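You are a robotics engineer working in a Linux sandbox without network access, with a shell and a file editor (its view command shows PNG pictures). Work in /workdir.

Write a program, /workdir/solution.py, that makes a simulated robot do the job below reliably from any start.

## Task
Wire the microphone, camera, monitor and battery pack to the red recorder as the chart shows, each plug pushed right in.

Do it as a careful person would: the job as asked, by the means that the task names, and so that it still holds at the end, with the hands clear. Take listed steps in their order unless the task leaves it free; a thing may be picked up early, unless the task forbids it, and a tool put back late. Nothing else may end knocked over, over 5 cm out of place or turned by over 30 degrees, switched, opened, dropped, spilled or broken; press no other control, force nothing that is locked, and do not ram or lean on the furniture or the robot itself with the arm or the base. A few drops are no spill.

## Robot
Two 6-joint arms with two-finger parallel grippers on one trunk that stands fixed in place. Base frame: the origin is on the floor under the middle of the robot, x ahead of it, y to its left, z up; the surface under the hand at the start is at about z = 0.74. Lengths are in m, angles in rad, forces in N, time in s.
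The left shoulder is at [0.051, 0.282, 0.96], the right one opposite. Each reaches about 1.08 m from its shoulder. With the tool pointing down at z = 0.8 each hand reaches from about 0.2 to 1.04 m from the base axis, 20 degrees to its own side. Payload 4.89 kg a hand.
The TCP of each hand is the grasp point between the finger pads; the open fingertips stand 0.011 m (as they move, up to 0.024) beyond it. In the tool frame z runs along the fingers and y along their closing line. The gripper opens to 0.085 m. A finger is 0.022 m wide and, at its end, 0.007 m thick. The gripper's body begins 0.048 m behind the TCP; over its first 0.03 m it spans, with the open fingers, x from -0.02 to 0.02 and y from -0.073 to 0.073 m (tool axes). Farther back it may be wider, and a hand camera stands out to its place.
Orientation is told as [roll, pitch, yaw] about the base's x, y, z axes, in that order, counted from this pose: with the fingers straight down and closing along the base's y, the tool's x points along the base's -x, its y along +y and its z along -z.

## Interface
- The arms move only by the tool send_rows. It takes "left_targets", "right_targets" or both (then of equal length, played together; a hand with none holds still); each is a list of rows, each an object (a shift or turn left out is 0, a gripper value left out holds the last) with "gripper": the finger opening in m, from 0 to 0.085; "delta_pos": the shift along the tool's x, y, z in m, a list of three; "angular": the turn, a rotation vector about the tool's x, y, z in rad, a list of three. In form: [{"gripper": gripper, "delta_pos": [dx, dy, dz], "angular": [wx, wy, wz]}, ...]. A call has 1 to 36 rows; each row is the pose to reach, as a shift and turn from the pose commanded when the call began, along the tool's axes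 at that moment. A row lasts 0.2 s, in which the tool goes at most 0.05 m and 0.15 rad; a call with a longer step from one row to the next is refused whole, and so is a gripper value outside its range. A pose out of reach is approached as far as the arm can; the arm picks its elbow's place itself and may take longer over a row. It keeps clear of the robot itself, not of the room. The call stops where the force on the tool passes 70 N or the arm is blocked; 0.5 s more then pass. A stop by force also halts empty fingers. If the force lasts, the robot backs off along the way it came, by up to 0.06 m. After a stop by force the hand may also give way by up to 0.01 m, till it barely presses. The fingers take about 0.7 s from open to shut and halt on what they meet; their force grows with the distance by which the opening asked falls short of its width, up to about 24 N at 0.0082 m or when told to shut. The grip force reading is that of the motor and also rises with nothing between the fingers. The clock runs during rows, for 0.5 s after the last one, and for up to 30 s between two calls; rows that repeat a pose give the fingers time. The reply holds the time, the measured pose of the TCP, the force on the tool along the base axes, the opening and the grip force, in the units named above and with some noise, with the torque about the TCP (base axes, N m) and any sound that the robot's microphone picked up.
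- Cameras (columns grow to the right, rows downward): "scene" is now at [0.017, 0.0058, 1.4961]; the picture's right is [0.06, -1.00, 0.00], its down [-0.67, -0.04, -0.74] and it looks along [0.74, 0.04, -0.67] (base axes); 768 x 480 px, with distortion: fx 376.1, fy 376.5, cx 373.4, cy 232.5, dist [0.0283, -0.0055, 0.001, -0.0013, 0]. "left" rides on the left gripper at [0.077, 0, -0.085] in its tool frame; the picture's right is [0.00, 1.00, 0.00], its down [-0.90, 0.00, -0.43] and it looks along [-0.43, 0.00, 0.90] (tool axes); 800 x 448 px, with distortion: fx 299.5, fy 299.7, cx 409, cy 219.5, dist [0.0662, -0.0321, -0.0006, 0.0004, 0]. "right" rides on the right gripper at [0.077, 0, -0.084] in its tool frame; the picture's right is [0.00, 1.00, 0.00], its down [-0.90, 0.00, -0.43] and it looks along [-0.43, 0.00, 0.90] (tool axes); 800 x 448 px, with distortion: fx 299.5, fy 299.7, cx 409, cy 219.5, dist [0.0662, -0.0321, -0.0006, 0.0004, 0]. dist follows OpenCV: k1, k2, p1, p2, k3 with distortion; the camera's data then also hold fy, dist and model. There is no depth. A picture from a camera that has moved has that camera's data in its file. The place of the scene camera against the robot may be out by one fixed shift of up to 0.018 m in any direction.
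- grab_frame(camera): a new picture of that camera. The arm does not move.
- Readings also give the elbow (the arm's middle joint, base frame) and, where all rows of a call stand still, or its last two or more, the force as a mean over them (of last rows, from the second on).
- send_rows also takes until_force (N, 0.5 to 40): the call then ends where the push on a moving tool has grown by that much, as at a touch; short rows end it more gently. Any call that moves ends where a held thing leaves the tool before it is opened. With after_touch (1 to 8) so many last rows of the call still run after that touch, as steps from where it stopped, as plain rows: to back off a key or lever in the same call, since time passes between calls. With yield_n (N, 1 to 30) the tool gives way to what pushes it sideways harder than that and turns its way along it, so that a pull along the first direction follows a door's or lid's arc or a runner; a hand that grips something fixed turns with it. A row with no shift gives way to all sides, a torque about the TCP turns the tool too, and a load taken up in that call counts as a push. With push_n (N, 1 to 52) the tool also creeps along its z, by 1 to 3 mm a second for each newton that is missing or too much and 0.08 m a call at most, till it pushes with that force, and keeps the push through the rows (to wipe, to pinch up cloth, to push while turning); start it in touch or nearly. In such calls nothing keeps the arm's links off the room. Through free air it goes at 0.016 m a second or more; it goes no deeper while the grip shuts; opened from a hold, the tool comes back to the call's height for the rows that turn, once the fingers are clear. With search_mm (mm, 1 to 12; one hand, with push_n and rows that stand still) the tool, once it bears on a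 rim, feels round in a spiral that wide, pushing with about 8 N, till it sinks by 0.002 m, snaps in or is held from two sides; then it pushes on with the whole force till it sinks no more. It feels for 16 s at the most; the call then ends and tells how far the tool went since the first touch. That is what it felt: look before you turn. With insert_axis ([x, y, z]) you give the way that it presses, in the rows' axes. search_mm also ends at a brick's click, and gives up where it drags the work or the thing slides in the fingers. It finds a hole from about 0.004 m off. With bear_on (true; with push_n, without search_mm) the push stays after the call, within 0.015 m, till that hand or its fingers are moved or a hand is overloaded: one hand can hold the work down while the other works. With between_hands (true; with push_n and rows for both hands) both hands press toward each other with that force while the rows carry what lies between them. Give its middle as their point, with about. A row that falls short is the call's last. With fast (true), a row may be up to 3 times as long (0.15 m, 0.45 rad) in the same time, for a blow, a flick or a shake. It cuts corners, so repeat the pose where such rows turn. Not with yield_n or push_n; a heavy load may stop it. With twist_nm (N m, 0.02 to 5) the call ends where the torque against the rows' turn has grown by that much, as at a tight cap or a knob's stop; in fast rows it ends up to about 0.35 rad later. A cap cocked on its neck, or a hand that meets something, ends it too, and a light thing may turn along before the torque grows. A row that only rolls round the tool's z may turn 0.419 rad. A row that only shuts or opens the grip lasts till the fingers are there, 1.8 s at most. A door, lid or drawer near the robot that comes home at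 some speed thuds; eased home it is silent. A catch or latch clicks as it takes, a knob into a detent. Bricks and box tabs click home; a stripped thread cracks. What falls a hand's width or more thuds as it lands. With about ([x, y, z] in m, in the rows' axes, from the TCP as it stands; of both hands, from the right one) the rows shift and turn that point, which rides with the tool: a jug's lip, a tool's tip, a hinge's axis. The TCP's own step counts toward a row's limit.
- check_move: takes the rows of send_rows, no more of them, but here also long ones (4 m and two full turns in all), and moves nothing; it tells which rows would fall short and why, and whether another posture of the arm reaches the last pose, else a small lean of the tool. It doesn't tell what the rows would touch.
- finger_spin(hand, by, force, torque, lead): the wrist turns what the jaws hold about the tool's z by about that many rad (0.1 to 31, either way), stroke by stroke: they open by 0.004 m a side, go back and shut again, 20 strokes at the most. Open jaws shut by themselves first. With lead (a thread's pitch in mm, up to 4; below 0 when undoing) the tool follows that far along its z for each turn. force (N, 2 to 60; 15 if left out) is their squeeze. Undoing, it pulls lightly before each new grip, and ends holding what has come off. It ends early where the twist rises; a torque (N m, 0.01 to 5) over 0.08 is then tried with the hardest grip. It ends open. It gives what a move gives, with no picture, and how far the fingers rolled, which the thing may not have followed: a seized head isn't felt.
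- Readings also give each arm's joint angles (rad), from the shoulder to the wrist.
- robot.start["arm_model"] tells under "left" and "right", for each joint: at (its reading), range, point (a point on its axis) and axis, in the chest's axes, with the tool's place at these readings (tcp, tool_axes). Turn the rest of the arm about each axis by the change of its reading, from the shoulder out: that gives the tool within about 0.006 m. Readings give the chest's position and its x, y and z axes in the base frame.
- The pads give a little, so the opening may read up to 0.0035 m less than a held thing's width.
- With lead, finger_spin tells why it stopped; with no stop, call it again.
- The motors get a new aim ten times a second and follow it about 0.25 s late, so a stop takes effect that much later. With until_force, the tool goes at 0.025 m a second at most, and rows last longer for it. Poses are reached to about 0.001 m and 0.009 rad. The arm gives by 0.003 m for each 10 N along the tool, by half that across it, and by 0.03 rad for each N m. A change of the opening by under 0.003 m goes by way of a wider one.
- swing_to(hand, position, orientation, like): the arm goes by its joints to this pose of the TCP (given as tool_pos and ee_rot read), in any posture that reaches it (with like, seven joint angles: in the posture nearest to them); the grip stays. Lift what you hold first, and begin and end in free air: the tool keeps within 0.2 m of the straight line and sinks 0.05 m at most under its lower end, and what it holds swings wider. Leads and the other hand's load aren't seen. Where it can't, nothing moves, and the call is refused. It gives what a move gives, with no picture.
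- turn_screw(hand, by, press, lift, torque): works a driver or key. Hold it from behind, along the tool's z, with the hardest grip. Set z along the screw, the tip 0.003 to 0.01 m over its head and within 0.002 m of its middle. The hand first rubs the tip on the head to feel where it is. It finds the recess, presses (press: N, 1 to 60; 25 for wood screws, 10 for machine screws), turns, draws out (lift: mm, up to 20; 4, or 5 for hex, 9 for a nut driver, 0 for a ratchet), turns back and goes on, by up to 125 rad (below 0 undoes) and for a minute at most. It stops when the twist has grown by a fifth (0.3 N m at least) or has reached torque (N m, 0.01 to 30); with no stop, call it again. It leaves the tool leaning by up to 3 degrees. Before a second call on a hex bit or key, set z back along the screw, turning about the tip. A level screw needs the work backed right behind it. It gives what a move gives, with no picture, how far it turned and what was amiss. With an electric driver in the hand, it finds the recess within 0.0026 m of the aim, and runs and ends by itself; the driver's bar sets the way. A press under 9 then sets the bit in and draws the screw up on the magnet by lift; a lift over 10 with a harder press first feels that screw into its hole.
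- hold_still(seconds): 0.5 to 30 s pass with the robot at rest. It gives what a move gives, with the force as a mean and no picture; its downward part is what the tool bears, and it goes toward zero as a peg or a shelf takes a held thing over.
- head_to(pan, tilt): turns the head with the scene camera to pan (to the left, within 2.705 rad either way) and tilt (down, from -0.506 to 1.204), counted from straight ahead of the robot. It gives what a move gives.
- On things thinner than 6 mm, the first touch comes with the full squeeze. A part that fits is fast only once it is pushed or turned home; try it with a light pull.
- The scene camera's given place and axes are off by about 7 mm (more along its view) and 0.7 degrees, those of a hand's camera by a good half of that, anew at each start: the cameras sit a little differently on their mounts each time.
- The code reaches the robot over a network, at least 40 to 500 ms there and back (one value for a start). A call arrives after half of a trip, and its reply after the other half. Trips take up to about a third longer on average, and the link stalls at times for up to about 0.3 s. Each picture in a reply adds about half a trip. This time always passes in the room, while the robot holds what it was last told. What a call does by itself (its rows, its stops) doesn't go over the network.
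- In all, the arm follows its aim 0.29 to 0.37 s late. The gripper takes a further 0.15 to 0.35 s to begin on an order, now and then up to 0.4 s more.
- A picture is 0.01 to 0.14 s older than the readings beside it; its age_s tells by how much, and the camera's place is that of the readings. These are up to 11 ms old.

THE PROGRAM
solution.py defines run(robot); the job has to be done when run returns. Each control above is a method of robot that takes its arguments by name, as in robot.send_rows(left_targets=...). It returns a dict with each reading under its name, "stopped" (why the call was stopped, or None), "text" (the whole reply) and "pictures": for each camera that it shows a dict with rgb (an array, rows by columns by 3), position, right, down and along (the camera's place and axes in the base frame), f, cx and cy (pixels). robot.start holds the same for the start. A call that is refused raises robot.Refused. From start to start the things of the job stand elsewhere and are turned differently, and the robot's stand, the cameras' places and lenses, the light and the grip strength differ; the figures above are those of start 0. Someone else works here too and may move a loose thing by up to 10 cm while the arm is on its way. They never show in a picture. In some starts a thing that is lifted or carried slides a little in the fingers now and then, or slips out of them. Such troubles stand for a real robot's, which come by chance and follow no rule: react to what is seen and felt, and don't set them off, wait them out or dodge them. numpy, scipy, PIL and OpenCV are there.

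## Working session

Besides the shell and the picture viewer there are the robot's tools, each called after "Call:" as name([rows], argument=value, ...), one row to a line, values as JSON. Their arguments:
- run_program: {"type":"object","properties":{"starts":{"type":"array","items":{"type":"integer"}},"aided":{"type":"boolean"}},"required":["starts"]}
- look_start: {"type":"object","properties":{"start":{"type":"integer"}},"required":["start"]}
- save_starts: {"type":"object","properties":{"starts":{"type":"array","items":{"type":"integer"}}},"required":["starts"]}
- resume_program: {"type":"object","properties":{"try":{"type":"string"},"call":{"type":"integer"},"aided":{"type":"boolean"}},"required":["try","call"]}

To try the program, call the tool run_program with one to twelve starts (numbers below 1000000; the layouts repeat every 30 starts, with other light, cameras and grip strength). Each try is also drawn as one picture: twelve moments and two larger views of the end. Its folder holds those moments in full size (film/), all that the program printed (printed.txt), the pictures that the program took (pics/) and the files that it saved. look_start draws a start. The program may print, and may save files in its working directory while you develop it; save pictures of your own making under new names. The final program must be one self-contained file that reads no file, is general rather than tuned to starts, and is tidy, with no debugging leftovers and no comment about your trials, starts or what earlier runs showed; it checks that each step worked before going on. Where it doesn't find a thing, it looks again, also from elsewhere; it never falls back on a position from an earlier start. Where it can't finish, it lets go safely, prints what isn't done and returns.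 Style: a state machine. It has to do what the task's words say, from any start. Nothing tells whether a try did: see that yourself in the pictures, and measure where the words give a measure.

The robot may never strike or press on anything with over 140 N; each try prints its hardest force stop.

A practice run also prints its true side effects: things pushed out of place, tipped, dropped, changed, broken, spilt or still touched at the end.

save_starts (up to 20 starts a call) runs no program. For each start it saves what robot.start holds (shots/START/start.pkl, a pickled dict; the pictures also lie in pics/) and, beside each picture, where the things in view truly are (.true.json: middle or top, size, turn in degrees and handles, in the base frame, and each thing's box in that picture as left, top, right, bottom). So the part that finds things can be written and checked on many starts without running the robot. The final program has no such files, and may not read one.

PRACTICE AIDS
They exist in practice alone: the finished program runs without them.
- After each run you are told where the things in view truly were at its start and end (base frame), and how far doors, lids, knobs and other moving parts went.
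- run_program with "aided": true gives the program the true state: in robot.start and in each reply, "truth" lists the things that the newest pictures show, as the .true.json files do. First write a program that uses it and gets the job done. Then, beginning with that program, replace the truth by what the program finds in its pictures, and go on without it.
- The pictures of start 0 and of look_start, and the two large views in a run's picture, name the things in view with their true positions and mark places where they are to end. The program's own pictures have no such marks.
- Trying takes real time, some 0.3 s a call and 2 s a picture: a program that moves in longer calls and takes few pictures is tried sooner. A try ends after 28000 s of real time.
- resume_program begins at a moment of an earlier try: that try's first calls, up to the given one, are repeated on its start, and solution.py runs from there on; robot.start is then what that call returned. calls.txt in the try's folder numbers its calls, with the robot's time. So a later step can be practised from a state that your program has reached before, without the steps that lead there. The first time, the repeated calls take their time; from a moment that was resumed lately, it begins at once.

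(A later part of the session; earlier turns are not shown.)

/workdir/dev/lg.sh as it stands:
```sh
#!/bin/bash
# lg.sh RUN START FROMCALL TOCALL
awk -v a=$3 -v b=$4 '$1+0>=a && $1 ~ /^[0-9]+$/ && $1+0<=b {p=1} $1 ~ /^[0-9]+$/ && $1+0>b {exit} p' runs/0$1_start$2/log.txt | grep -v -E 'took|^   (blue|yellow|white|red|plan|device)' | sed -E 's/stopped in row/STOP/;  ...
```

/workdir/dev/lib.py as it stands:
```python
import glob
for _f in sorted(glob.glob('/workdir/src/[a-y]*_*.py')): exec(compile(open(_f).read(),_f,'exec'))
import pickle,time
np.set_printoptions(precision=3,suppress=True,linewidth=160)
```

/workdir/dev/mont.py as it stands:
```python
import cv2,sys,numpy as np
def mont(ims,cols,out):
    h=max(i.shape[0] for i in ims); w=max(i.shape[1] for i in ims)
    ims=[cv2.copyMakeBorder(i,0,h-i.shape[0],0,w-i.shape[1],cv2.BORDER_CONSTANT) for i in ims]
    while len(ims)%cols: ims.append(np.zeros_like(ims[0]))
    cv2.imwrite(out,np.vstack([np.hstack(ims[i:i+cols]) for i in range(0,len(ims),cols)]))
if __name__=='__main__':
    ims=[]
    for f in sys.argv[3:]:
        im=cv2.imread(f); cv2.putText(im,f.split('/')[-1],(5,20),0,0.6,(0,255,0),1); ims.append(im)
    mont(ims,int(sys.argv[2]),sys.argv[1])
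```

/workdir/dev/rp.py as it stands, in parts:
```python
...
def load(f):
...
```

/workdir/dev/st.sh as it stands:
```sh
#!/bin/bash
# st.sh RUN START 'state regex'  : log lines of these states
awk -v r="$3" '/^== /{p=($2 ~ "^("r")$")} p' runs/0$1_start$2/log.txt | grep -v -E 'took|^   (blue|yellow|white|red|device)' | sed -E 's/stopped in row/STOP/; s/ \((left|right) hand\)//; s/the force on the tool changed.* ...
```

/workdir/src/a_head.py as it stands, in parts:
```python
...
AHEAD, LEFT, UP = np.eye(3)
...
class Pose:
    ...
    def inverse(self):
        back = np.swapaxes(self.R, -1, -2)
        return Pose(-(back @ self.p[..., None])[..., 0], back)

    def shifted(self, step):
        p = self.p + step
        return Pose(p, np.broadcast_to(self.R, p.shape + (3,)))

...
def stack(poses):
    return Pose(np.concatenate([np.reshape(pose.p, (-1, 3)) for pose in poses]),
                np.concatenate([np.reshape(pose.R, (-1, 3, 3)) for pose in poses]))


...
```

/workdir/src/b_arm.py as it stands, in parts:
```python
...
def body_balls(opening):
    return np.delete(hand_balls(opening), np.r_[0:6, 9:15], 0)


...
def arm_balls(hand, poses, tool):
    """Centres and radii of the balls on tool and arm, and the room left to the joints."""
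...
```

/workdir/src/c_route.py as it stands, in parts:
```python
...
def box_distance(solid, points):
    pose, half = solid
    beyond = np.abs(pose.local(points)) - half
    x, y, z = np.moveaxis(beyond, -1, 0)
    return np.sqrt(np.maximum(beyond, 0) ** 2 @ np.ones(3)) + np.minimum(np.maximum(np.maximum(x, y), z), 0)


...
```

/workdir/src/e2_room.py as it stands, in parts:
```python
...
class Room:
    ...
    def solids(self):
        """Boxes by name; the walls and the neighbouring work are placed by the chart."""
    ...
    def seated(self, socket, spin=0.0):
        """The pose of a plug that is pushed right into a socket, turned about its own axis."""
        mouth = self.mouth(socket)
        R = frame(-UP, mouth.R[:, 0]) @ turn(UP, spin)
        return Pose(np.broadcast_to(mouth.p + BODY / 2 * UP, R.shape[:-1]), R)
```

View /workdir/view/a.png

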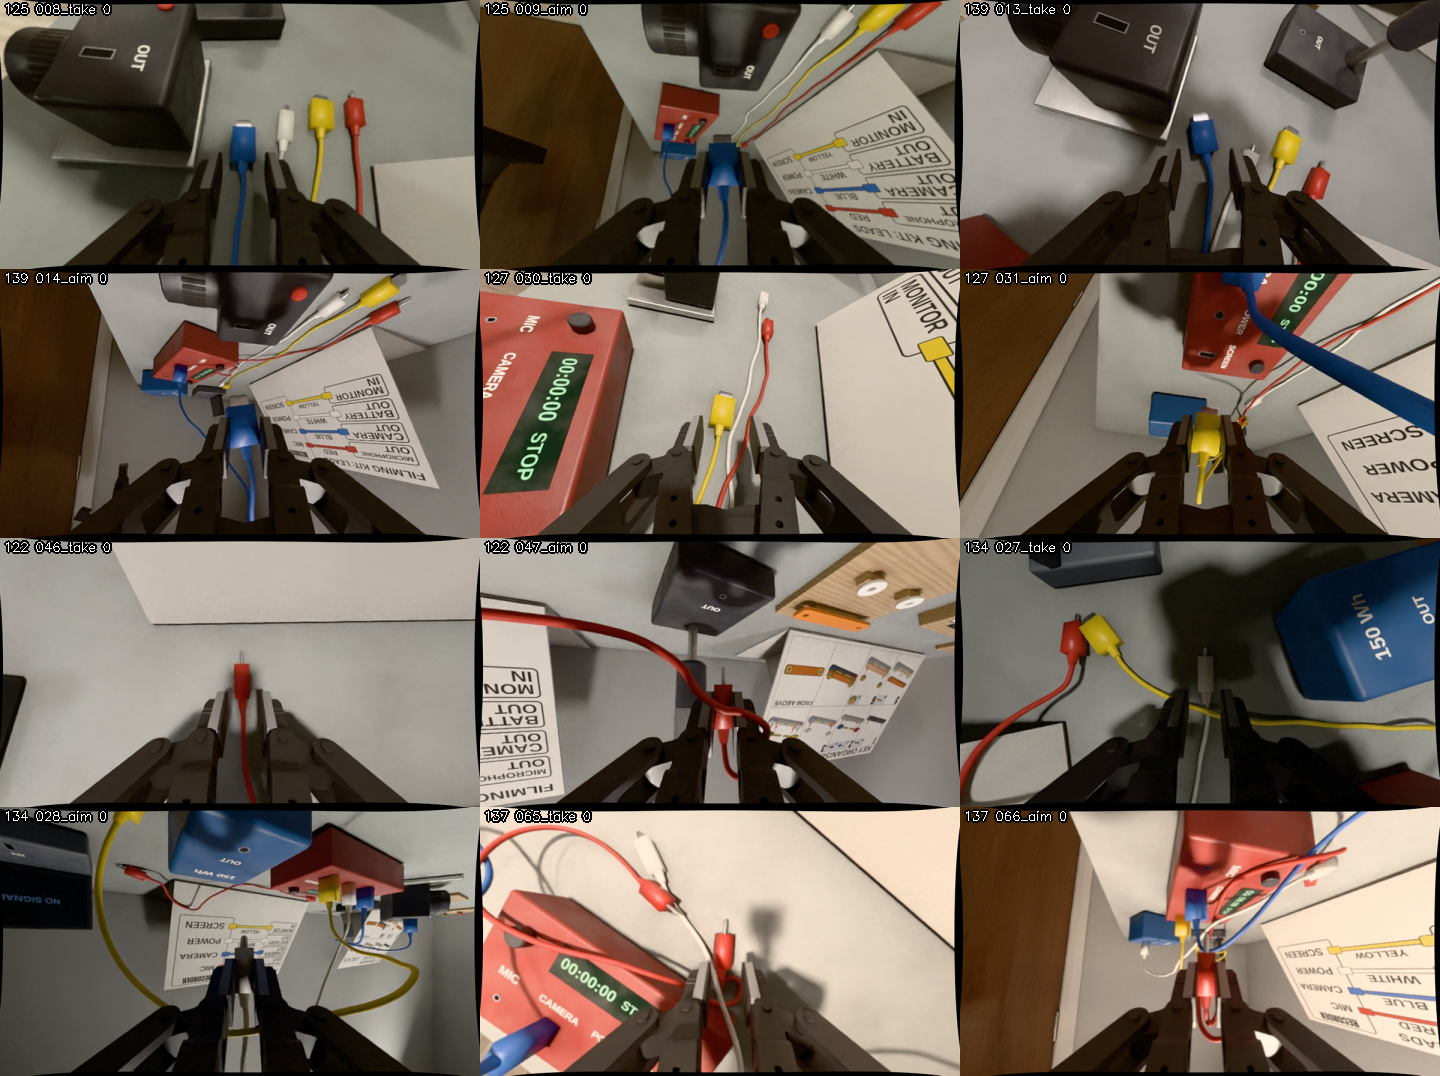

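```bash
cd /workdir; python3 - <<'E'
import re,glob,collections,numpy as np
S=collections.defaultdict(list)
for f in glob.glob('runs/027_start*/log.txt'):
    t0=t=0; n=0
    for l in open(f):
        m=re.match(r'\d+ t(\d+) ',l)
        if m: t=int(m[1]); n+=1
        m=re.match(r'\s+(\w+) took (\d+)s cpu (\d+)s',l)
        if m: S[m[1]].append((int(m[2]),int(m[3]),t-t0,n)); t0=t; n=0
for k,v in S.items(): print(k,len(v),np.mean(v,0).round(1))
E
dev/lg.sh 27 144 383 392; dev/lg.sh 27 144 410 418; dev/lg.sh 27 144 544 550;  dev/lg.sh 27 137 530 542; dev/lg.sh 27 127 362 368
```

```text
survey 28 [141.6  21.6  19.1   5.7]
choose 228 [6.2 4.1 0.  0. ]
take_caught 7 [89.4 16.1 63.9 10.4]
hold_chart 6 [14.8  2.   8.5  2.5]
draw_out 6 [106.3   8.7  49.5  22.3]
lay_down 22 [13.1  1.6  5.9  1.9]
let_go 113 [12.1  1.   9.7  4. ]
take 168 [36.   2.4 31.3  7.7]
aim 119 [22.7  2.2  6.3  1.2]
insert 93 [27.5  0.  14.6  3.7]
look 225 [65.7  9.7 15.6  4.4]
recover 131 [22.   2.3 16.5  4. ]
finish 3 [12.3  2.  13.3  2. ]
lead_round 4 [133.5  14.2  59.5  22.2]
press_again 6 [57.   2.7 42.3  7.3]
383 l n4 until=6 p[896 95 828] F[-1 -0 -1] T0.37 w131 STOP 2: 
384 l n2 p[882 92 795] F[0 -0 -0] T0.02 w131 
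TROUBLE a move was stopped: STOP 2: 
 inhand err mouth moved [0. 0. 0.]
== recover (call 384)
385 l n2 until=8 p[883 91 785] F[-0 -0 -0] T0.03 w131 
386 l n1 until=4 p[883 92. 765] F[-0 -0 -0] T0.04 w131 
387 l n1 p[883 92. 765] F[-1 -0 0] T0.03 w230 
388 r n7 p[827. -321 1014.] F[-0 -0 0] T0.04 w000 
389 l n2 p[864 80 785.] F[0 0. -0] T0.04 w230 
390 l n1 until=8 p[848 72 807.] F[-0 0 1] T0.07 w230 
391 l n2 until=8 p[833 73 807.] F[0. 0 -0] T0.01 w230 
392 l n11 p[822 115 1010.] F[-0 0 -0] T0.02 w230 
== look (call 392)
410 l n1 p[884 93 769] F[-0 0 1] T0.09 w133 
411 l n2 p[884 94 799] F[0 -0 0] T0.04 w133 
== aim (call 411)
412 l n3 until=8 p[898 92 828] F[-3 0 -1] T0.34 w133 STOP 2: 
413 l n2 p[886 95 799.] F[0 0 0] T0.03 w133 
TROUBLE a move was stopped: STOP 2: 
 inhand err mouth moved [0. 0. 0.]
== recover (call 413)
414 l n2 until=10 p[883 95 788] F[-0 -0 0] T0.03 w133 
415 l n1 until=4 p[883 93. 769] F[0 0 2] T0.02 w133 STOP 1: 
416 l n1 p[883 92 767] F[0 -0 0.] T0.07 w228 
417 r n7 p[824 -324 1010.] F[-0 0 0.] T0.04 w000 
418 l n2 p[865 83 789] F[0. 0 -0] T0.04 w228 
544 l n2 until=5 p[872 108 768] F[0. 0 -0] T0.05 w219 
545 l n1 p[872 108 768] F[0 -0 -0] T0.05 w132 
546 l n2 p[870 109 797] F[0 0 -0] T0.02 w132 
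== aim (call 546)
547 l n4 until=18 p[838 34 892] F[-0 -0 0.] T0.01 w132 
548 l n22 p[895 292 865] F[-0 1. -0] T0.04 w127 POP 
 inhand err [1 -0 3] mouth moved [0. 0 0.]
== insert (call 549)
550 l n3 p[892 288 815] F[0 -0 -0] T0.02 w127 
530 r n5 push_=20 searc=6 p[726 30 815] F[8 6 3] T0.41 w126 [[-0.0026, 0.0014, -0.0023]]
531 r n2 p[725 26 833] F[1 -2 -10] T0.28 w126 
TROUBLE the red plug in recorder MIC did not go in
== recover (call 531)
532 r n18 p[872 -102 827] F[-13 5 34] T0.24 w133 
534 r n3 until=4 p[874 -102 833] F[-1 4 3] T0.04 w133 STOP 1: 
535 r n1 p[875 -102 837] F[-0 2 0] T0.08 w244 
536 l n9 p[821 159 1011] F[0 -1 -0] T0.03 w000 
537 r n2 p[865. -110 851] F[-0 2 1] T0.04 w239 
538 r n2 until=6 p[858 -119. 892] F[0 0 -0] T0.02 w236 POP 
539 r n18 p[822 -279 1010] F[-0 0 0] T0.03 w236 
== look (call 539)
540 r n1 p[822 -279 1010] F[0 -0 -0] T0.02 w002 
541 l n2 p[821 162 1009] F[-0 1. -0] T0.04 w000 
362 r n1 p[889 -210 784] F[-0 -0 0] T0.04 w193 
363 r n1 until=3 p[889 -210 779] F[0 0. -1] T0.02 w193 STOP 1: 
364 r n1 p[889 -210 780] F[-0 -0 0] T0.04 w186 
365 r n1 p[889 -210 780] F[-0 0 0.] T0.05 w223 
366 r n1 until=5 p[889 -213 776] F[-0 -0 -0] T0.04 w223 
367 r n1 p[889 -213 777] F[-0 0 2] T0.10 w130 
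368 r n2 p[889 -213 805] F[0 -0 -0] T0.03 w130 
== aim (call 368)
```

```bash
cd /workdir; python3 - <<'E'
exec(open('dev/lib.py').read()); exec(open('dev/rp.py').read())
b,a,V=load('runs/027_start122/047_aim.pkl'); m=a['move']; sc=a['scene']; T=sc.room.seated(m.socket,m.spin)@m.grasp.held.inverse()
for dz in (0.07,0.02,0):
    P=stack([T.shifted(dz*UP)]); c,r,room=arm_balls('right',P,body_balls(0.013)); c=c[0]
    print(dz,T.R[:,2],{n:(round(1000*min(float((box_distance(s,c)-r).min()) for s in S)),int(np.argmin(np.min([box_distance(s,c)-r for s in S],0)))) for n,S in sc.room.solids().items()},len(body_balls(0)))
print(c[16:].round(3)); print(V[0].reading['right_elbow'],V[0].reading['right_joint angles'] if 'right_joint angles' in V[0].reading else V[0].reading.keys())
E
dev/st.sh 27 131 'take_caught|lead_round|hold_chart|draw_out|recover' | head -90
```

```text
0.07 [ 0.768  0.286 -0.574] {'recorder': (103, 26), 'camera': (36, 14), 'battery': (327, 22), 'microphone': (58, 3), 'monitor': (487, 26), 'plate': (85, 14), 'chart': (230, 3), 'walls': (331, 3), 'neighbours': (107, 0), 'table': (94, 14)} 16
0.02 [ 0.768  0.286 -0.574] {'recorder': (59, 26), 'camera': (17, 14), 'battery': (308, 22), 'microphone': (43, 3), 'monitor': (475, 26), 'plate': (35, 14), 'chart': (210, 3), 'walls': (331, 3), 'neighbours': (73, 0), 'table': (44, 14)} 16
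0 [ 0.768  0.286 -0.574] {'recorder': (43, 26), 'camera': (10, 25), 'battery': (301, 22), 'microphone': (23, 3), 'monitor': (472, 26), 'plate': (15, 14), 'chart': (203, 3), 'walls': (331, 3), 'neighbours': (64, 1), 'table': (24, 14)} 16
[[ 0.205 -0.133  1.024]
 [ 0.303 -0.056  1.051]
 [ 0.388 -0.165  1.051]
 [ 0.44  -0.122  1.012]
 [ 0.475 -0.094  0.985]
 [ 0.51  -0.066  0.959]
 [ 0.545 -0.037  0.932]
 [ 0.58  -0.009  0.906]
 [ 0.615  0.02   0.879]
 [ 0.65   0.048  0.853]
 [ 0.664  0.03   0.853]
 [ 0.612  0.097  0.853]
 [ 0.572  0.148  0.853]
 [ 0.56   0.139  0.832]
 [ 0.595  0.166  0.893]]
[0.3728, -0.1727, 1.1023] [0.651, 1.227, 0.0, 0.826, 3.005, 1.772, 0.147]
== take_caught (call 20)
21 r n6 p[579 -359 1031] F[0 0 -0] T0.03 w002 
22 l n18 p[1031 194 805] F[0 0 0.] T0.03 w279 
24 l n2 p[1034 186 791] F[0 0 -0] T0.04 w279 
25 l n2 p[1035. 188. 789] F[0 0 -0] T0.04 w279 
26 l n2 until=5 p[1040 182 772] F[0 -0 0] T0.03 w279 
27 l n1 p[1040 182 772] F[0 0 0] T0.01 w181 
28 l n1 until=3 p[1041 182 770] F[-0 0 0] T0.05 w181 STOP 1: 
29 l n1 p[1041 182 772] F[-0 0 2] T0.01 w139 
30 l n1 p[1041 182 771] F[0. 0. -0] T0.03 w179 
31 l n1 until=5 p[1042 182. 769] F[0 0 0] T0.02 w179 STOP 1: 
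32 l n1 p[1042 181 771] F[-0 0. 3] T0.01 w137 
33 l n1 p[1042. 181 769] F[-0 0 1.] T0.02 w173 
34 l n1 until=5 p[1043. 181 769] F[0 0 2] T0.06 w169 STOP 1: 
35 l n1 p[1043 181 771] F[0 0 4.] T0.04 w140 
36 l n1 p[1043 181 771] F[-1 -0 3] T0.07 w140 
 plan left red ('shift', array([-15.7, 1.7, -0.]), array([-0., 1., 0.])) cost 11.4/13 pitch 110 roll -18 plug 
== lead_round (call 36)
37 r n17 p[1057. -336 803] F[-0 0 -0] T0.03 w303 
39 r n2 p[1061 -335 790] F[0 0 -0] T0.02 w303 
40 r n2 p[1062 -335 789] F[1. 0 -0] T0.01 w303 
41 r n2 until=5 p[1072 -336 770] F[0 -0 1] T0.07 w303 
42 r n1 p[1072 -336 769] F[-0 0 0] T0.02 w176 
43 r n1 until=3 p[1072 -336 768] F[1 -0 0] T0.04 w176 STOP 1: 
44 r n1 p[1073 -336 772.] F[-1 0 6] T0.11 w002 
TROUBLE the red plug is not in the fingers
== recover (call 44)
45 r n1 p[1073 -336 772] F[0 0 0] T0.03 w229 
46 l n1 p[1043 181 771] F[-0 0 0.] T0.02 w237 
47 r n2 p[1058 -334 794] F[0 0 0] T0.04 w229 
48 r n1 until=6 p[1041 -333 823] F[-0 0. 0] T0.01 w229 
49 r n17 p[871 -300 1011] F[0 0 0] T0.02 w229 
50 l n2 p[1032 188 798.] F[-0 0 0] T0.02 w237 
51 l n1 until=6 p[1028 192 806] F[0. 0 -0] T0.01 w237 
52 l n20 p[869 139 1010] F[0 -0 -0] T0.02 w237 
== take_caught (call 72)
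73 r n5 p[578 -358 1029] F[-0 -0 -0] T0.02 w001 
74 l n18 p[1025 194 798] F[0 -0 -0] T0.03 w259 
76 l n2 p[1033 188 791] F[0 -0 -0] T0.04 w259 
77 l n2 p[1033. 187 790] F[0. 0 0] T0.03 w259 
78 l n2 until=5 p[1041 182 772] F[-0 -0 -0] T0.04 w259 
79 l n1 p[1041 182 772] F[0 0 0] T0.03 w180 
80 l n1 until=3 p[1041 182 769] F[-0 -0 1] T0.02 w180 STOP 1: 
81 l n1 p[1041 181 771] F[0 -0 2] T0.06 w137 
82 l n1 p[1041 182 769] F[-0 -0 1.] T0.04 w179 
83 l n1 until=5 p[1041 181 769] F[0 -0 0] T0.05 w179 STOP 1: 
84 l n1 p[1042 181 771] F[-1 -2 3] T0.07 w141 
85 l n1 p[1041 181 771] F[0 -1. -0] T0.02 w175 
86 l n1 until=5 p[1043 180 769] F[0 0 2] T0.05 w173 STOP 1: 
87 l n1 p[1043 180 770] F[-1 -0 5] T0.04 w145 
88 l n1 p[1042 180 771] F[0 -1 4] T0.05 w139 
 plan left red ('shift', array([-18. , -27.9, -0]), array([-0., 1., 0.])) cost 13.7/18 pitch 110 roll -24 plug
== lead_round (call 88)
89 r n18 p[1065 -335 804] F[0 0 0] T0.03 w256 
91 r n2 p[1075. -332 789.] F[-0 0 0] T0.03 w256 
92 r n2 p[1074 -333 790] F[0 0 -0] T0.02 w256 
93 r n2 until=5 p[1083 -333 771] F[-0 0 -0] T0.06 w256 
94 r n1 p[1083 -333 771] F[-0 0 -0] T0.01 w180 
95 r n1 until=3 p[1083 -333 769] F[0 -0 1] T0.03 w175 STOP 1: 
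96 r n1 p[1083 -333 770] F[1 -0 1] T0.02 w142 
97 r n1 p[1083 -333 769] F[0 0 1] T0.06 w177 
98 r n1 until=5 p[1084. -333 769] F[-0 0. 1] T0.06 w177 STOP 1: 
99 r n1 p[1084 -333 771.] F[-0 0 2] T0.02 w145 
100 r n1 p[1083 -332 769] F[0. 0 1] T0.07 w177 
101 r n1 until=5 p[1083 -333. 769] F[-0 0 1.] T0.02 w179 STOP 1: 
102 r n1 p[1083 -333. 770] F[0 -0 3] T0.04 w144 
103 l n1 until=3 p[1041 164 772] F[-0 -0 -0] T0.01 w137 STOP 1: 
104 r n10 p[1026 -323 770] F[0 1. 3] T0.08 w141 
105 r n11 p[1022 -313 773] F[1 -3 8] T0.31 w135 
106 r n6 p[1013 -296 771] F[3 -7 12] T0.49 w132 
107 r n8 p[1010 -285 775] F[0 -11 19] T0.65 w132 
108 r n19 p[1013 -280 770] F[-4. -11 20] T0.40 w137 
109 r n8 p[1015 -270 769.] F[-1 -14 20] T0.45 w137 
110 r n6 p[1010 -255 767] F[0 -20. 14] T0.43 w137 
111 r n5 p[1010 -226 768.] F[1 -9 4] T0.28 w132 
112 r n2 p[1012 -209 774.] F[-0 -3 -0] T0.16 w132 
113 r n2 p[1009 -184 779] F[-0 -2 -2] T0.12 w132 
114 r n3 p[1012 -152 779] F[-0 -5. -1] T0.19 w132 
115 r n7 p[1012 -176 781.] F[-0 -0 0] T0.02 w132 
116 r n8 p[1011 -205 778] F[0 0 0] T0.04 w132 
117 r n15 p[1013 -227 775] F[-0 1 0] T0.05 w132 
118 r n8 p[1014 -254 774] F[-0 1 0] T0.07 w132 
119 r n1 p[1014 -255. 774] F[1 0 0] T0.02 w228 
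120 r n2 p[1004 -244 799] F[-0 -0 0] T0.03 w228 
121 r n1 until=6 p[991 -235 828] F[-0 0 0] T0.04 w228 
== hold_chart (call 121)
122 r n11 p[1036 -158 823] F[0 0 -0] T0.01 w228 
123 r n1 p[1036 -157 823] F[0 -0 -0] T0.01 w001 
124 r n2 until=6 p[1055 -144 799] F[-1 0 0] T0.04 w001 STOP 2: 
== draw_out (call 124)
```

```bash
cd /workdir; wc -l src/*; cat dev/mk.sh; cat dev/dbg.py; cat src/a_head.py
```

```text
   175 src/a_head.py
   114 src/b_arm.py
   151 src/c_route.py
   181 src/d_view.py
   116 src/e1_devices.py
    60 src/e2_room.py
   232 src/e3_leads.py
    97 src/f_robot.py
   118 src/g1_plan.py
   253 src/g2_scene.py
   215 src/g3_snags.py
   467 src/h_job.py
  2179 total
#!/bin/bash
cd /workdir; cat src/[a-y]*_*.py dev/dbg.py $@ > solution.py; python3 -c "import solution"

# ======== development only
import pickle,time,os
np.set_printoptions(precision=3,suppress=True,linewidth=200)
_T0=time.time(); _N=[0]; _J=[None]; _CAP=4200; _STOP=None; _ALL=[s for p in WIRING.values() for s in p]; RELIEF=0.01
class _Abort(BaseException): pass
def _mm(v): return np.round(1000*np.asarray(v),1)
def _save(name,obj):
    _N[0]+=1; pickle.dump(obj,open(f'{_N[0]:03d}_{name}.pkl','wb'))
def _plain(o):
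    if isinstance(o,Pose): return ('P',np.array(o.p),np.array(o.R))
    if isinstance(o,Socket): return ('S',_ALL.index(o))
    if isinstance(o,dict): return {_plain(k):_plain(v) for k,v in o.items()}
    if isinstance(o,(list,set)): return [_plain(v) for v in o]
    if isinstance(o,(Room,Scene,Mount,Move,Grasp,Snag)): return ('O',type(o).__name__,_plain(o.__dict__))
    return o
def _unplain(o):
    if isinstance(o,tuple) and o and isinstance(o[0],str):
        if o[0]=='P': return Pose(o[1],o[2])
        if o[0]=='S': return _ALL[o[1]]
        if o[0]=='O':
            x=object.__new__(globals()[o[1]]); x.__dict__.update(_unplain(o[2]))
            if o[1]=='Scene' and isinstance(x.plugged,list): x.plugged={s:0.0 for s in x.plugged}; x.doubted=[]
            return x
    if isinstance(o,dict): return {_unplain(k):_unplain(v) for k,v in o.items()}
    if isinstance(o,list): return [_unplain(v) for v in o]
    return o
class _Robot:
    def __init__(s,r): s.r=r; s.start=r.start; s.Refused=r.Refused; s.calls=0; s.pics=[]; s.heard=[]
    def send_rows(s,**k):
        if time.time()-_T0>_CAP: print('TIME CAP'); raise _Abort
        s.calls+=1; o=s.r.send_rows(**k)
        h='left' if 'left_targets' in k else 'right'; st=(o['stopped'] or '').replace('; the commanded pose is now the measured one','')[:95]
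        if o.get('heard'): s.heard.append(o['heard'])
        _F.write(f"{s.calls} t{o.get('clock',0):.0f} {h[0]} n{len(k[h+'_targets'])} {' '.join(f'{a[:5]}={b}' for a,b in k.items() if 'targ' not in a and 'axis' not in a)} p{_mm(o[h+'_tool_pos'])} F{np.array(o[h+'_ft_force']).round(1)} T{np.linalg.norm(o[h+'_ft_torque']):.2f} w{o[h+'_gripper_width']:.4f} {(o.get('heard') or '').upper()} {st} {[v for a,v in o.items() if 'went' in a] or ''}\n"); _F.flush()
        return o
    def grab_frame(s,camera):
        s.calls+=1; o=s.r.grab_frame(camera=camera); p=dict(o['pictures'][camera]); p['rgb']=cv2.imencode('.jpg',np.asarray(p['rgb'],np.uint8),[1,98,cv2.IMWRITE_JPEG_SAMPLING_FACTOR,cv2.IMWRITE_JPEG_SAMPLING_FACTOR_444])[1]
        if o.get('heard'): _log('HEARD AT PICTURE',o['heard'])
        s.pics.append((camera,p,{k:v for k,v in _J[0].arms.reading.items() if k not in('pictures','text','truth','arm_model')},o.get('truth'))); return o
def _log(*a): _F.write(' '.join(str(x) for x in a)+'\n'); _F.flush()
def _truth(r,name):
    T={tuple(t['centre']) for p in r.pics for t in (p[3] or []) if t['name']==name}; return np.array(list(T)).reshape(-1,3)
def _wrap(name):
    f=getattr(Job,name)
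    def g(self):
        if name=='choose' and time.time()-_T0>_CAP: print('TIME CAP'); raise _Abort
        if name=='take' and _STOP=='snags': raise _Abort
        r=self.arms.robot; r.pics=[]; t=time.time(); c=time.process_time(); before=_plain(dict(mounts=self.mounts,scene=self.scene,move=self.move,snag=self.snag,history=self.history,calls=r.calls,reading={k:v for k,v in self.arms.reading.items() if k not in('pictures','text','truth','arm_model')}))
        _log(f'== {name} (call {r.calls})')
        try: return f(self)
        except Trouble as e: _log('TROUBLE',e); print(f'[{_N[0]+1}]',end=' '); raise
        finally:
            _save(name,dict(before=before,after=_plain(dict(mounts=self.mounts,scene=self.scene,move=self.move,snag=self.snag)),pics=r.pics)) if r.pics or name in('choose','let_go','recover') else None
            m=self.move; sc=self.scene
            if name in('choose','take_caught') and m: _log('   plan',m.hand,m.colour,m.socket or ('shift',_mm(m.spot.p-m.plug.p) if m.spot else '',m.spot.R[:,2].round(1) if m.spot else ''),f'cost {m.grasp.cost:.1f}/{m.cost:.1f} pitch {np.degrees(np.arccos(m.grasp.held.R[2,2])):.0f} roll {np.degrees(m.grasp.roll):.0f} plug',_mm(m.plug.p),m.plug.R[:,2].round(2),'w',m.grasp.width)
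            if name in('look','survey') and sc and sc.loose:
                for col in LEADS:
                    T=_truth(r,col+' plug')
                    _log('  ',col,len(sc.cables[col]),'in',2-len(sc.open_sockets(col)),[(_mm(p.p).round().tolist(),round(float(np.degrees(np.arcsin(p.R[2,2])))),round(float(np.degrees(np.arcsin(p.R[2,1])))),_mm(min(T-p.p,key=np.linalg.norm)).round().tolist() if len(T) else '') for p in sc.loose[col]])
                if self.snags: _log('   snags',[(s.colour,s.thing,s.entries and _mm([*s.entries.values(),*s.free.values()])) for s in self.snags])
                if sc.doubted: _log('   DOUBTED',len(sc.doubted))
            if name=='aim' and m and m.socket:
                P=self.arms.pose(m.hand)@m.grasp.held; T=_truth(r,m.colour+' plug'); k=LEADS[m.colour]
                _log('   inhand err',_mm(min(P.local(T),key=np.linalg.norm)-[0,0,(k.tip-RELIEF)/2]) if len(T) else '','mouth moved',_mm(sc.room.mouth(m.socket).p-_unplain(before['scene']).room.mouth(m.socket).p))
            _log(f'   {name} took {time.time()-t:.0f}s cpu {time.process_time()-c:.0f}s file {_N[0]}')
    g.__name__=name; setattr(Job,name,g)
for _n in ('survey','look','choose','take','aim','insert','press_again','lay_down','let_go','recover','finish','take_caught','lead_round','hold_chart','draw_out','clasp_device','lift_off'):
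    if hasattr(Job,_n): _wrap(_n)
_fd=find_device
def find_device(views,name,*a):
    o=_fd(views,name,*a)
    if len(views)==1 or o[1]<0.3: _log('   device',name,len(views),round(o[1],2))
    return o
def run(robot):
    global _F
    _F=open('log.txt','w'); r=_Robot(robot); j=_J[0]=Job(r)
    try: j.run()
    except _Abort: pass
    finally: print('plugged',len(j.scene.plugged) if j.scene else None,'setbacks',j.setbacks,'calls',r.calls,[h for h in r.heard if h!='snap'],f'real {time.time()-_T0:.0f}s cpu {time.process_time():.0f}s')
"""Wire the microphone, camera, monitor and battery pack to the red recorder.

The program surveys the table with both hand cameras, then runs a state machine
that takes one plug at a time: look, choose, take, aim, insert, let go, look again.
A lead that is caught under the chart or a device is first drawn out with both hands.
"""
import itertools
from dataclasses import dataclass, field, replace

import cv2
import numpy as np
from scipy import fft
from scipy.ndimage import gaussian_filter, maximum_filter1d
from scipy.optimize import least_squares
from scipy.sparse.csgraph import connected_components, dijkstra
from scipy.spatial import cKDTree
from scipy.spatial.transform import Rotation

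HANDS = ("left", "right")
SIDE = {"left": 1.0, "right": -1.0}
OTHER = {"left": "right", "right": "left"}
AHEAD, LEFT, UP = np.eye(3)
TABLE = 0.74


class Trouble(Exception):
    """A step did not go as it should."""


# ------------------------------------------------------------------ the things

@dataclass(frozen=True)
class LeadKind:
    length: float   # of the cable between the plugs
    width: float    # of the plug's body
    tip: float      # length of the metal tip

    @property
    def flat(self):
        return self.width > THICK


THICK, BODY = 0.013, 0.030   # of every plug
CABLE = 0.006
LEADS = {
    "blue": LeadKind(0.40, 0.021, 0.009),
    "yellow": LeadKind(0.47, 0.021, 0.009),
    "white": LeadKind(0.41, 0.013, 0.010),
    "red": LeadKind(0.47, 0.013, 0.014),
}


@dataclass(frozen=True)
class Socket:
    device: str
    label: str
    colour: str
    u: float
    v: float

    def __str__(self):
        return f"{self.colour} plug in {self.device} {self.label}"


# The chart's wiring.
WIRING = {
    "blue": (Socket("recorder", "CAMERA", "blue", -0.023, -0.028),
             Socket("camera", "OUT", "blue", 0.0145, 0.010)),
    "yellow": (Socket("recorder", "SCREEN", "yellow", 0.069, -0.028),
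               Socket("monitor", "IN", "yellow", 0.0, -0.036)),
    "white": (Socket("recorder", "POWER", "white", 0.023, -0.028),
              Socket("battery", "OUT", "white", 0.0, -0.026)),
    "red": (Socket("recorder", "MIC", "red", -0.069, -0.028),
            Socket("microphone", "OUT", "red", 0.0, -0.036)),
}
# The recorder's flat plugs go first, as the hand must lean along its row of sockets
# for them, and the leads in front before those behind, so that none has to cross an arch.
SOCKETS = [WIRING[colour][end] for colour, end in (
    ("blue", 0), ("blue", 1), ("yellow", 0), ("white", 0),
    ("white", 1), ("yellow", 1), ("red", 0), ("red", 1))]

# Each device in its own axes (u along its labels, v away from its front): the
# height of the face with the sockets, and boxes (u0, u1, v0, v1, top) round it.
FACE = {"recorder": 0.0455, "camera": 0.0795, "battery": 0.0615,
        "microphone": 0.0275, "monitor": 0.0275}
SOLIDS = {
    "recorder": [(-0.100, 0.100, -0.052, 0.052, 0.046), (-0.085, 0.085, 0.017, 0.039, 0.055)],
    "camera": [(-0.045, 0.043, -0.011, 0.050, 0.082), (-0.028, 0.028, -0.056, -0.011, 0.072)],
    "battery": [(-0.040, 0.040, -0.052, 0.052, 0.062)],
    "microphone": [(-0.042, 0.042, -0.055, 0.055, 0.028), (-0.020, 0.020, 0.012, 0.052, 0.161)],
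    "monitor": [(-0.062, 0.062, -0.055, 0.055, 0.028), (-0.062, 0.062, 0.024, 0.057, 0.055),
                (-0.062, 0.062, 0.031, 0.057, 0.080), (-0.062, 0.062, 0.038, 0.057, 0.110)],
}
CAMERA_PLATE = (-0.059, -0.056, 0), (0.059, 0.056, 0.009)   # white, under the camera
CHART_WIDTH, CHART_SLOPE, CHART_DEPTH = 0.42, 0.305, 0.195
CHART_LEAN = np.radians(30)


# -------------------------------------------------------------------- geometry

def unit(v):
    v = np.asarray(v, float)
    return v / np.linalg.norm(v, axis=-1, keepdims=True)


def level(v):
    return np.asarray(v) * [1, 1, 0]


def distance(a, b):
    return np.linalg.norm(a - b, axis=-1)


def combinations(*values):
    """Every combination of the values, as one array for each of them."""
    return np.array(list(itertools.product(*values)), float).T


def turn(axis, angle):
    """Rotation matrices about an axis, for one angle or an array of them."""
    return Rotation.from_rotvec(np.asarray(axis) * np.asarray(angle)[..., None]).as_matrix()


def frame(z, x):
    """Axes with the given z and an x as near as can be to the given one."""
    z = unit(z)
    x = unit(x - z * np.sum(x * z, -1, keepdims=True))
    return np.stack([x, np.cross(z, x), z], -1)


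def angle_between(a, b):
    """Angle of the rotation that takes axes a to axes b."""
    return np.arccos(np.clip((np.sum(a * b, (-1, -2)) - 1) / 2, -1, 1))


@dataclass(frozen=True)
class Pose:
    """A place p and axes R; both may be stacks."""
    p: np.ndarray
    R: np.ndarray

    def __getitem__(self, index):
        return Pose(self.p[index], self.R[index])

    def __matmul__(self, other):
        return Pose(self.p + (self.R @ other.p[..., None])[..., 0], self.R @ other.R)

    def inverse(self):
        back = np.swapaxes(self.R, -1, -2)
        return Pose(-(back @ self.p[..., None])[..., 0], back)

    def shifted(self, step):
        p = self.p + step
        return Pose(p, np.broadcast_to(self.R, p.shape + (3,)))

    def points(self, local):
        return self.p[..., None, :] + np.asarray(local) @ np.swapaxes(self.R, -1, -2)

    def local(self, points):
        return (np.asarray(points) - self.p) @ self.R


def stack(poses):
    return Pose(np.concatenate([np.reshape(pose.p, (-1, 3)) for pose in poses]),
                np.concatenate([np.reshape(pose.R, (-1, 3, 3)) for pose in poses]))


def on_table(x, y, yaw):
    return Pose(np.array([x, y, TABLE]), turn(UP, yaw))


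def yaw_of(direction):
    return np.arctan2(direction[..., 1], direction[..., 0])
```

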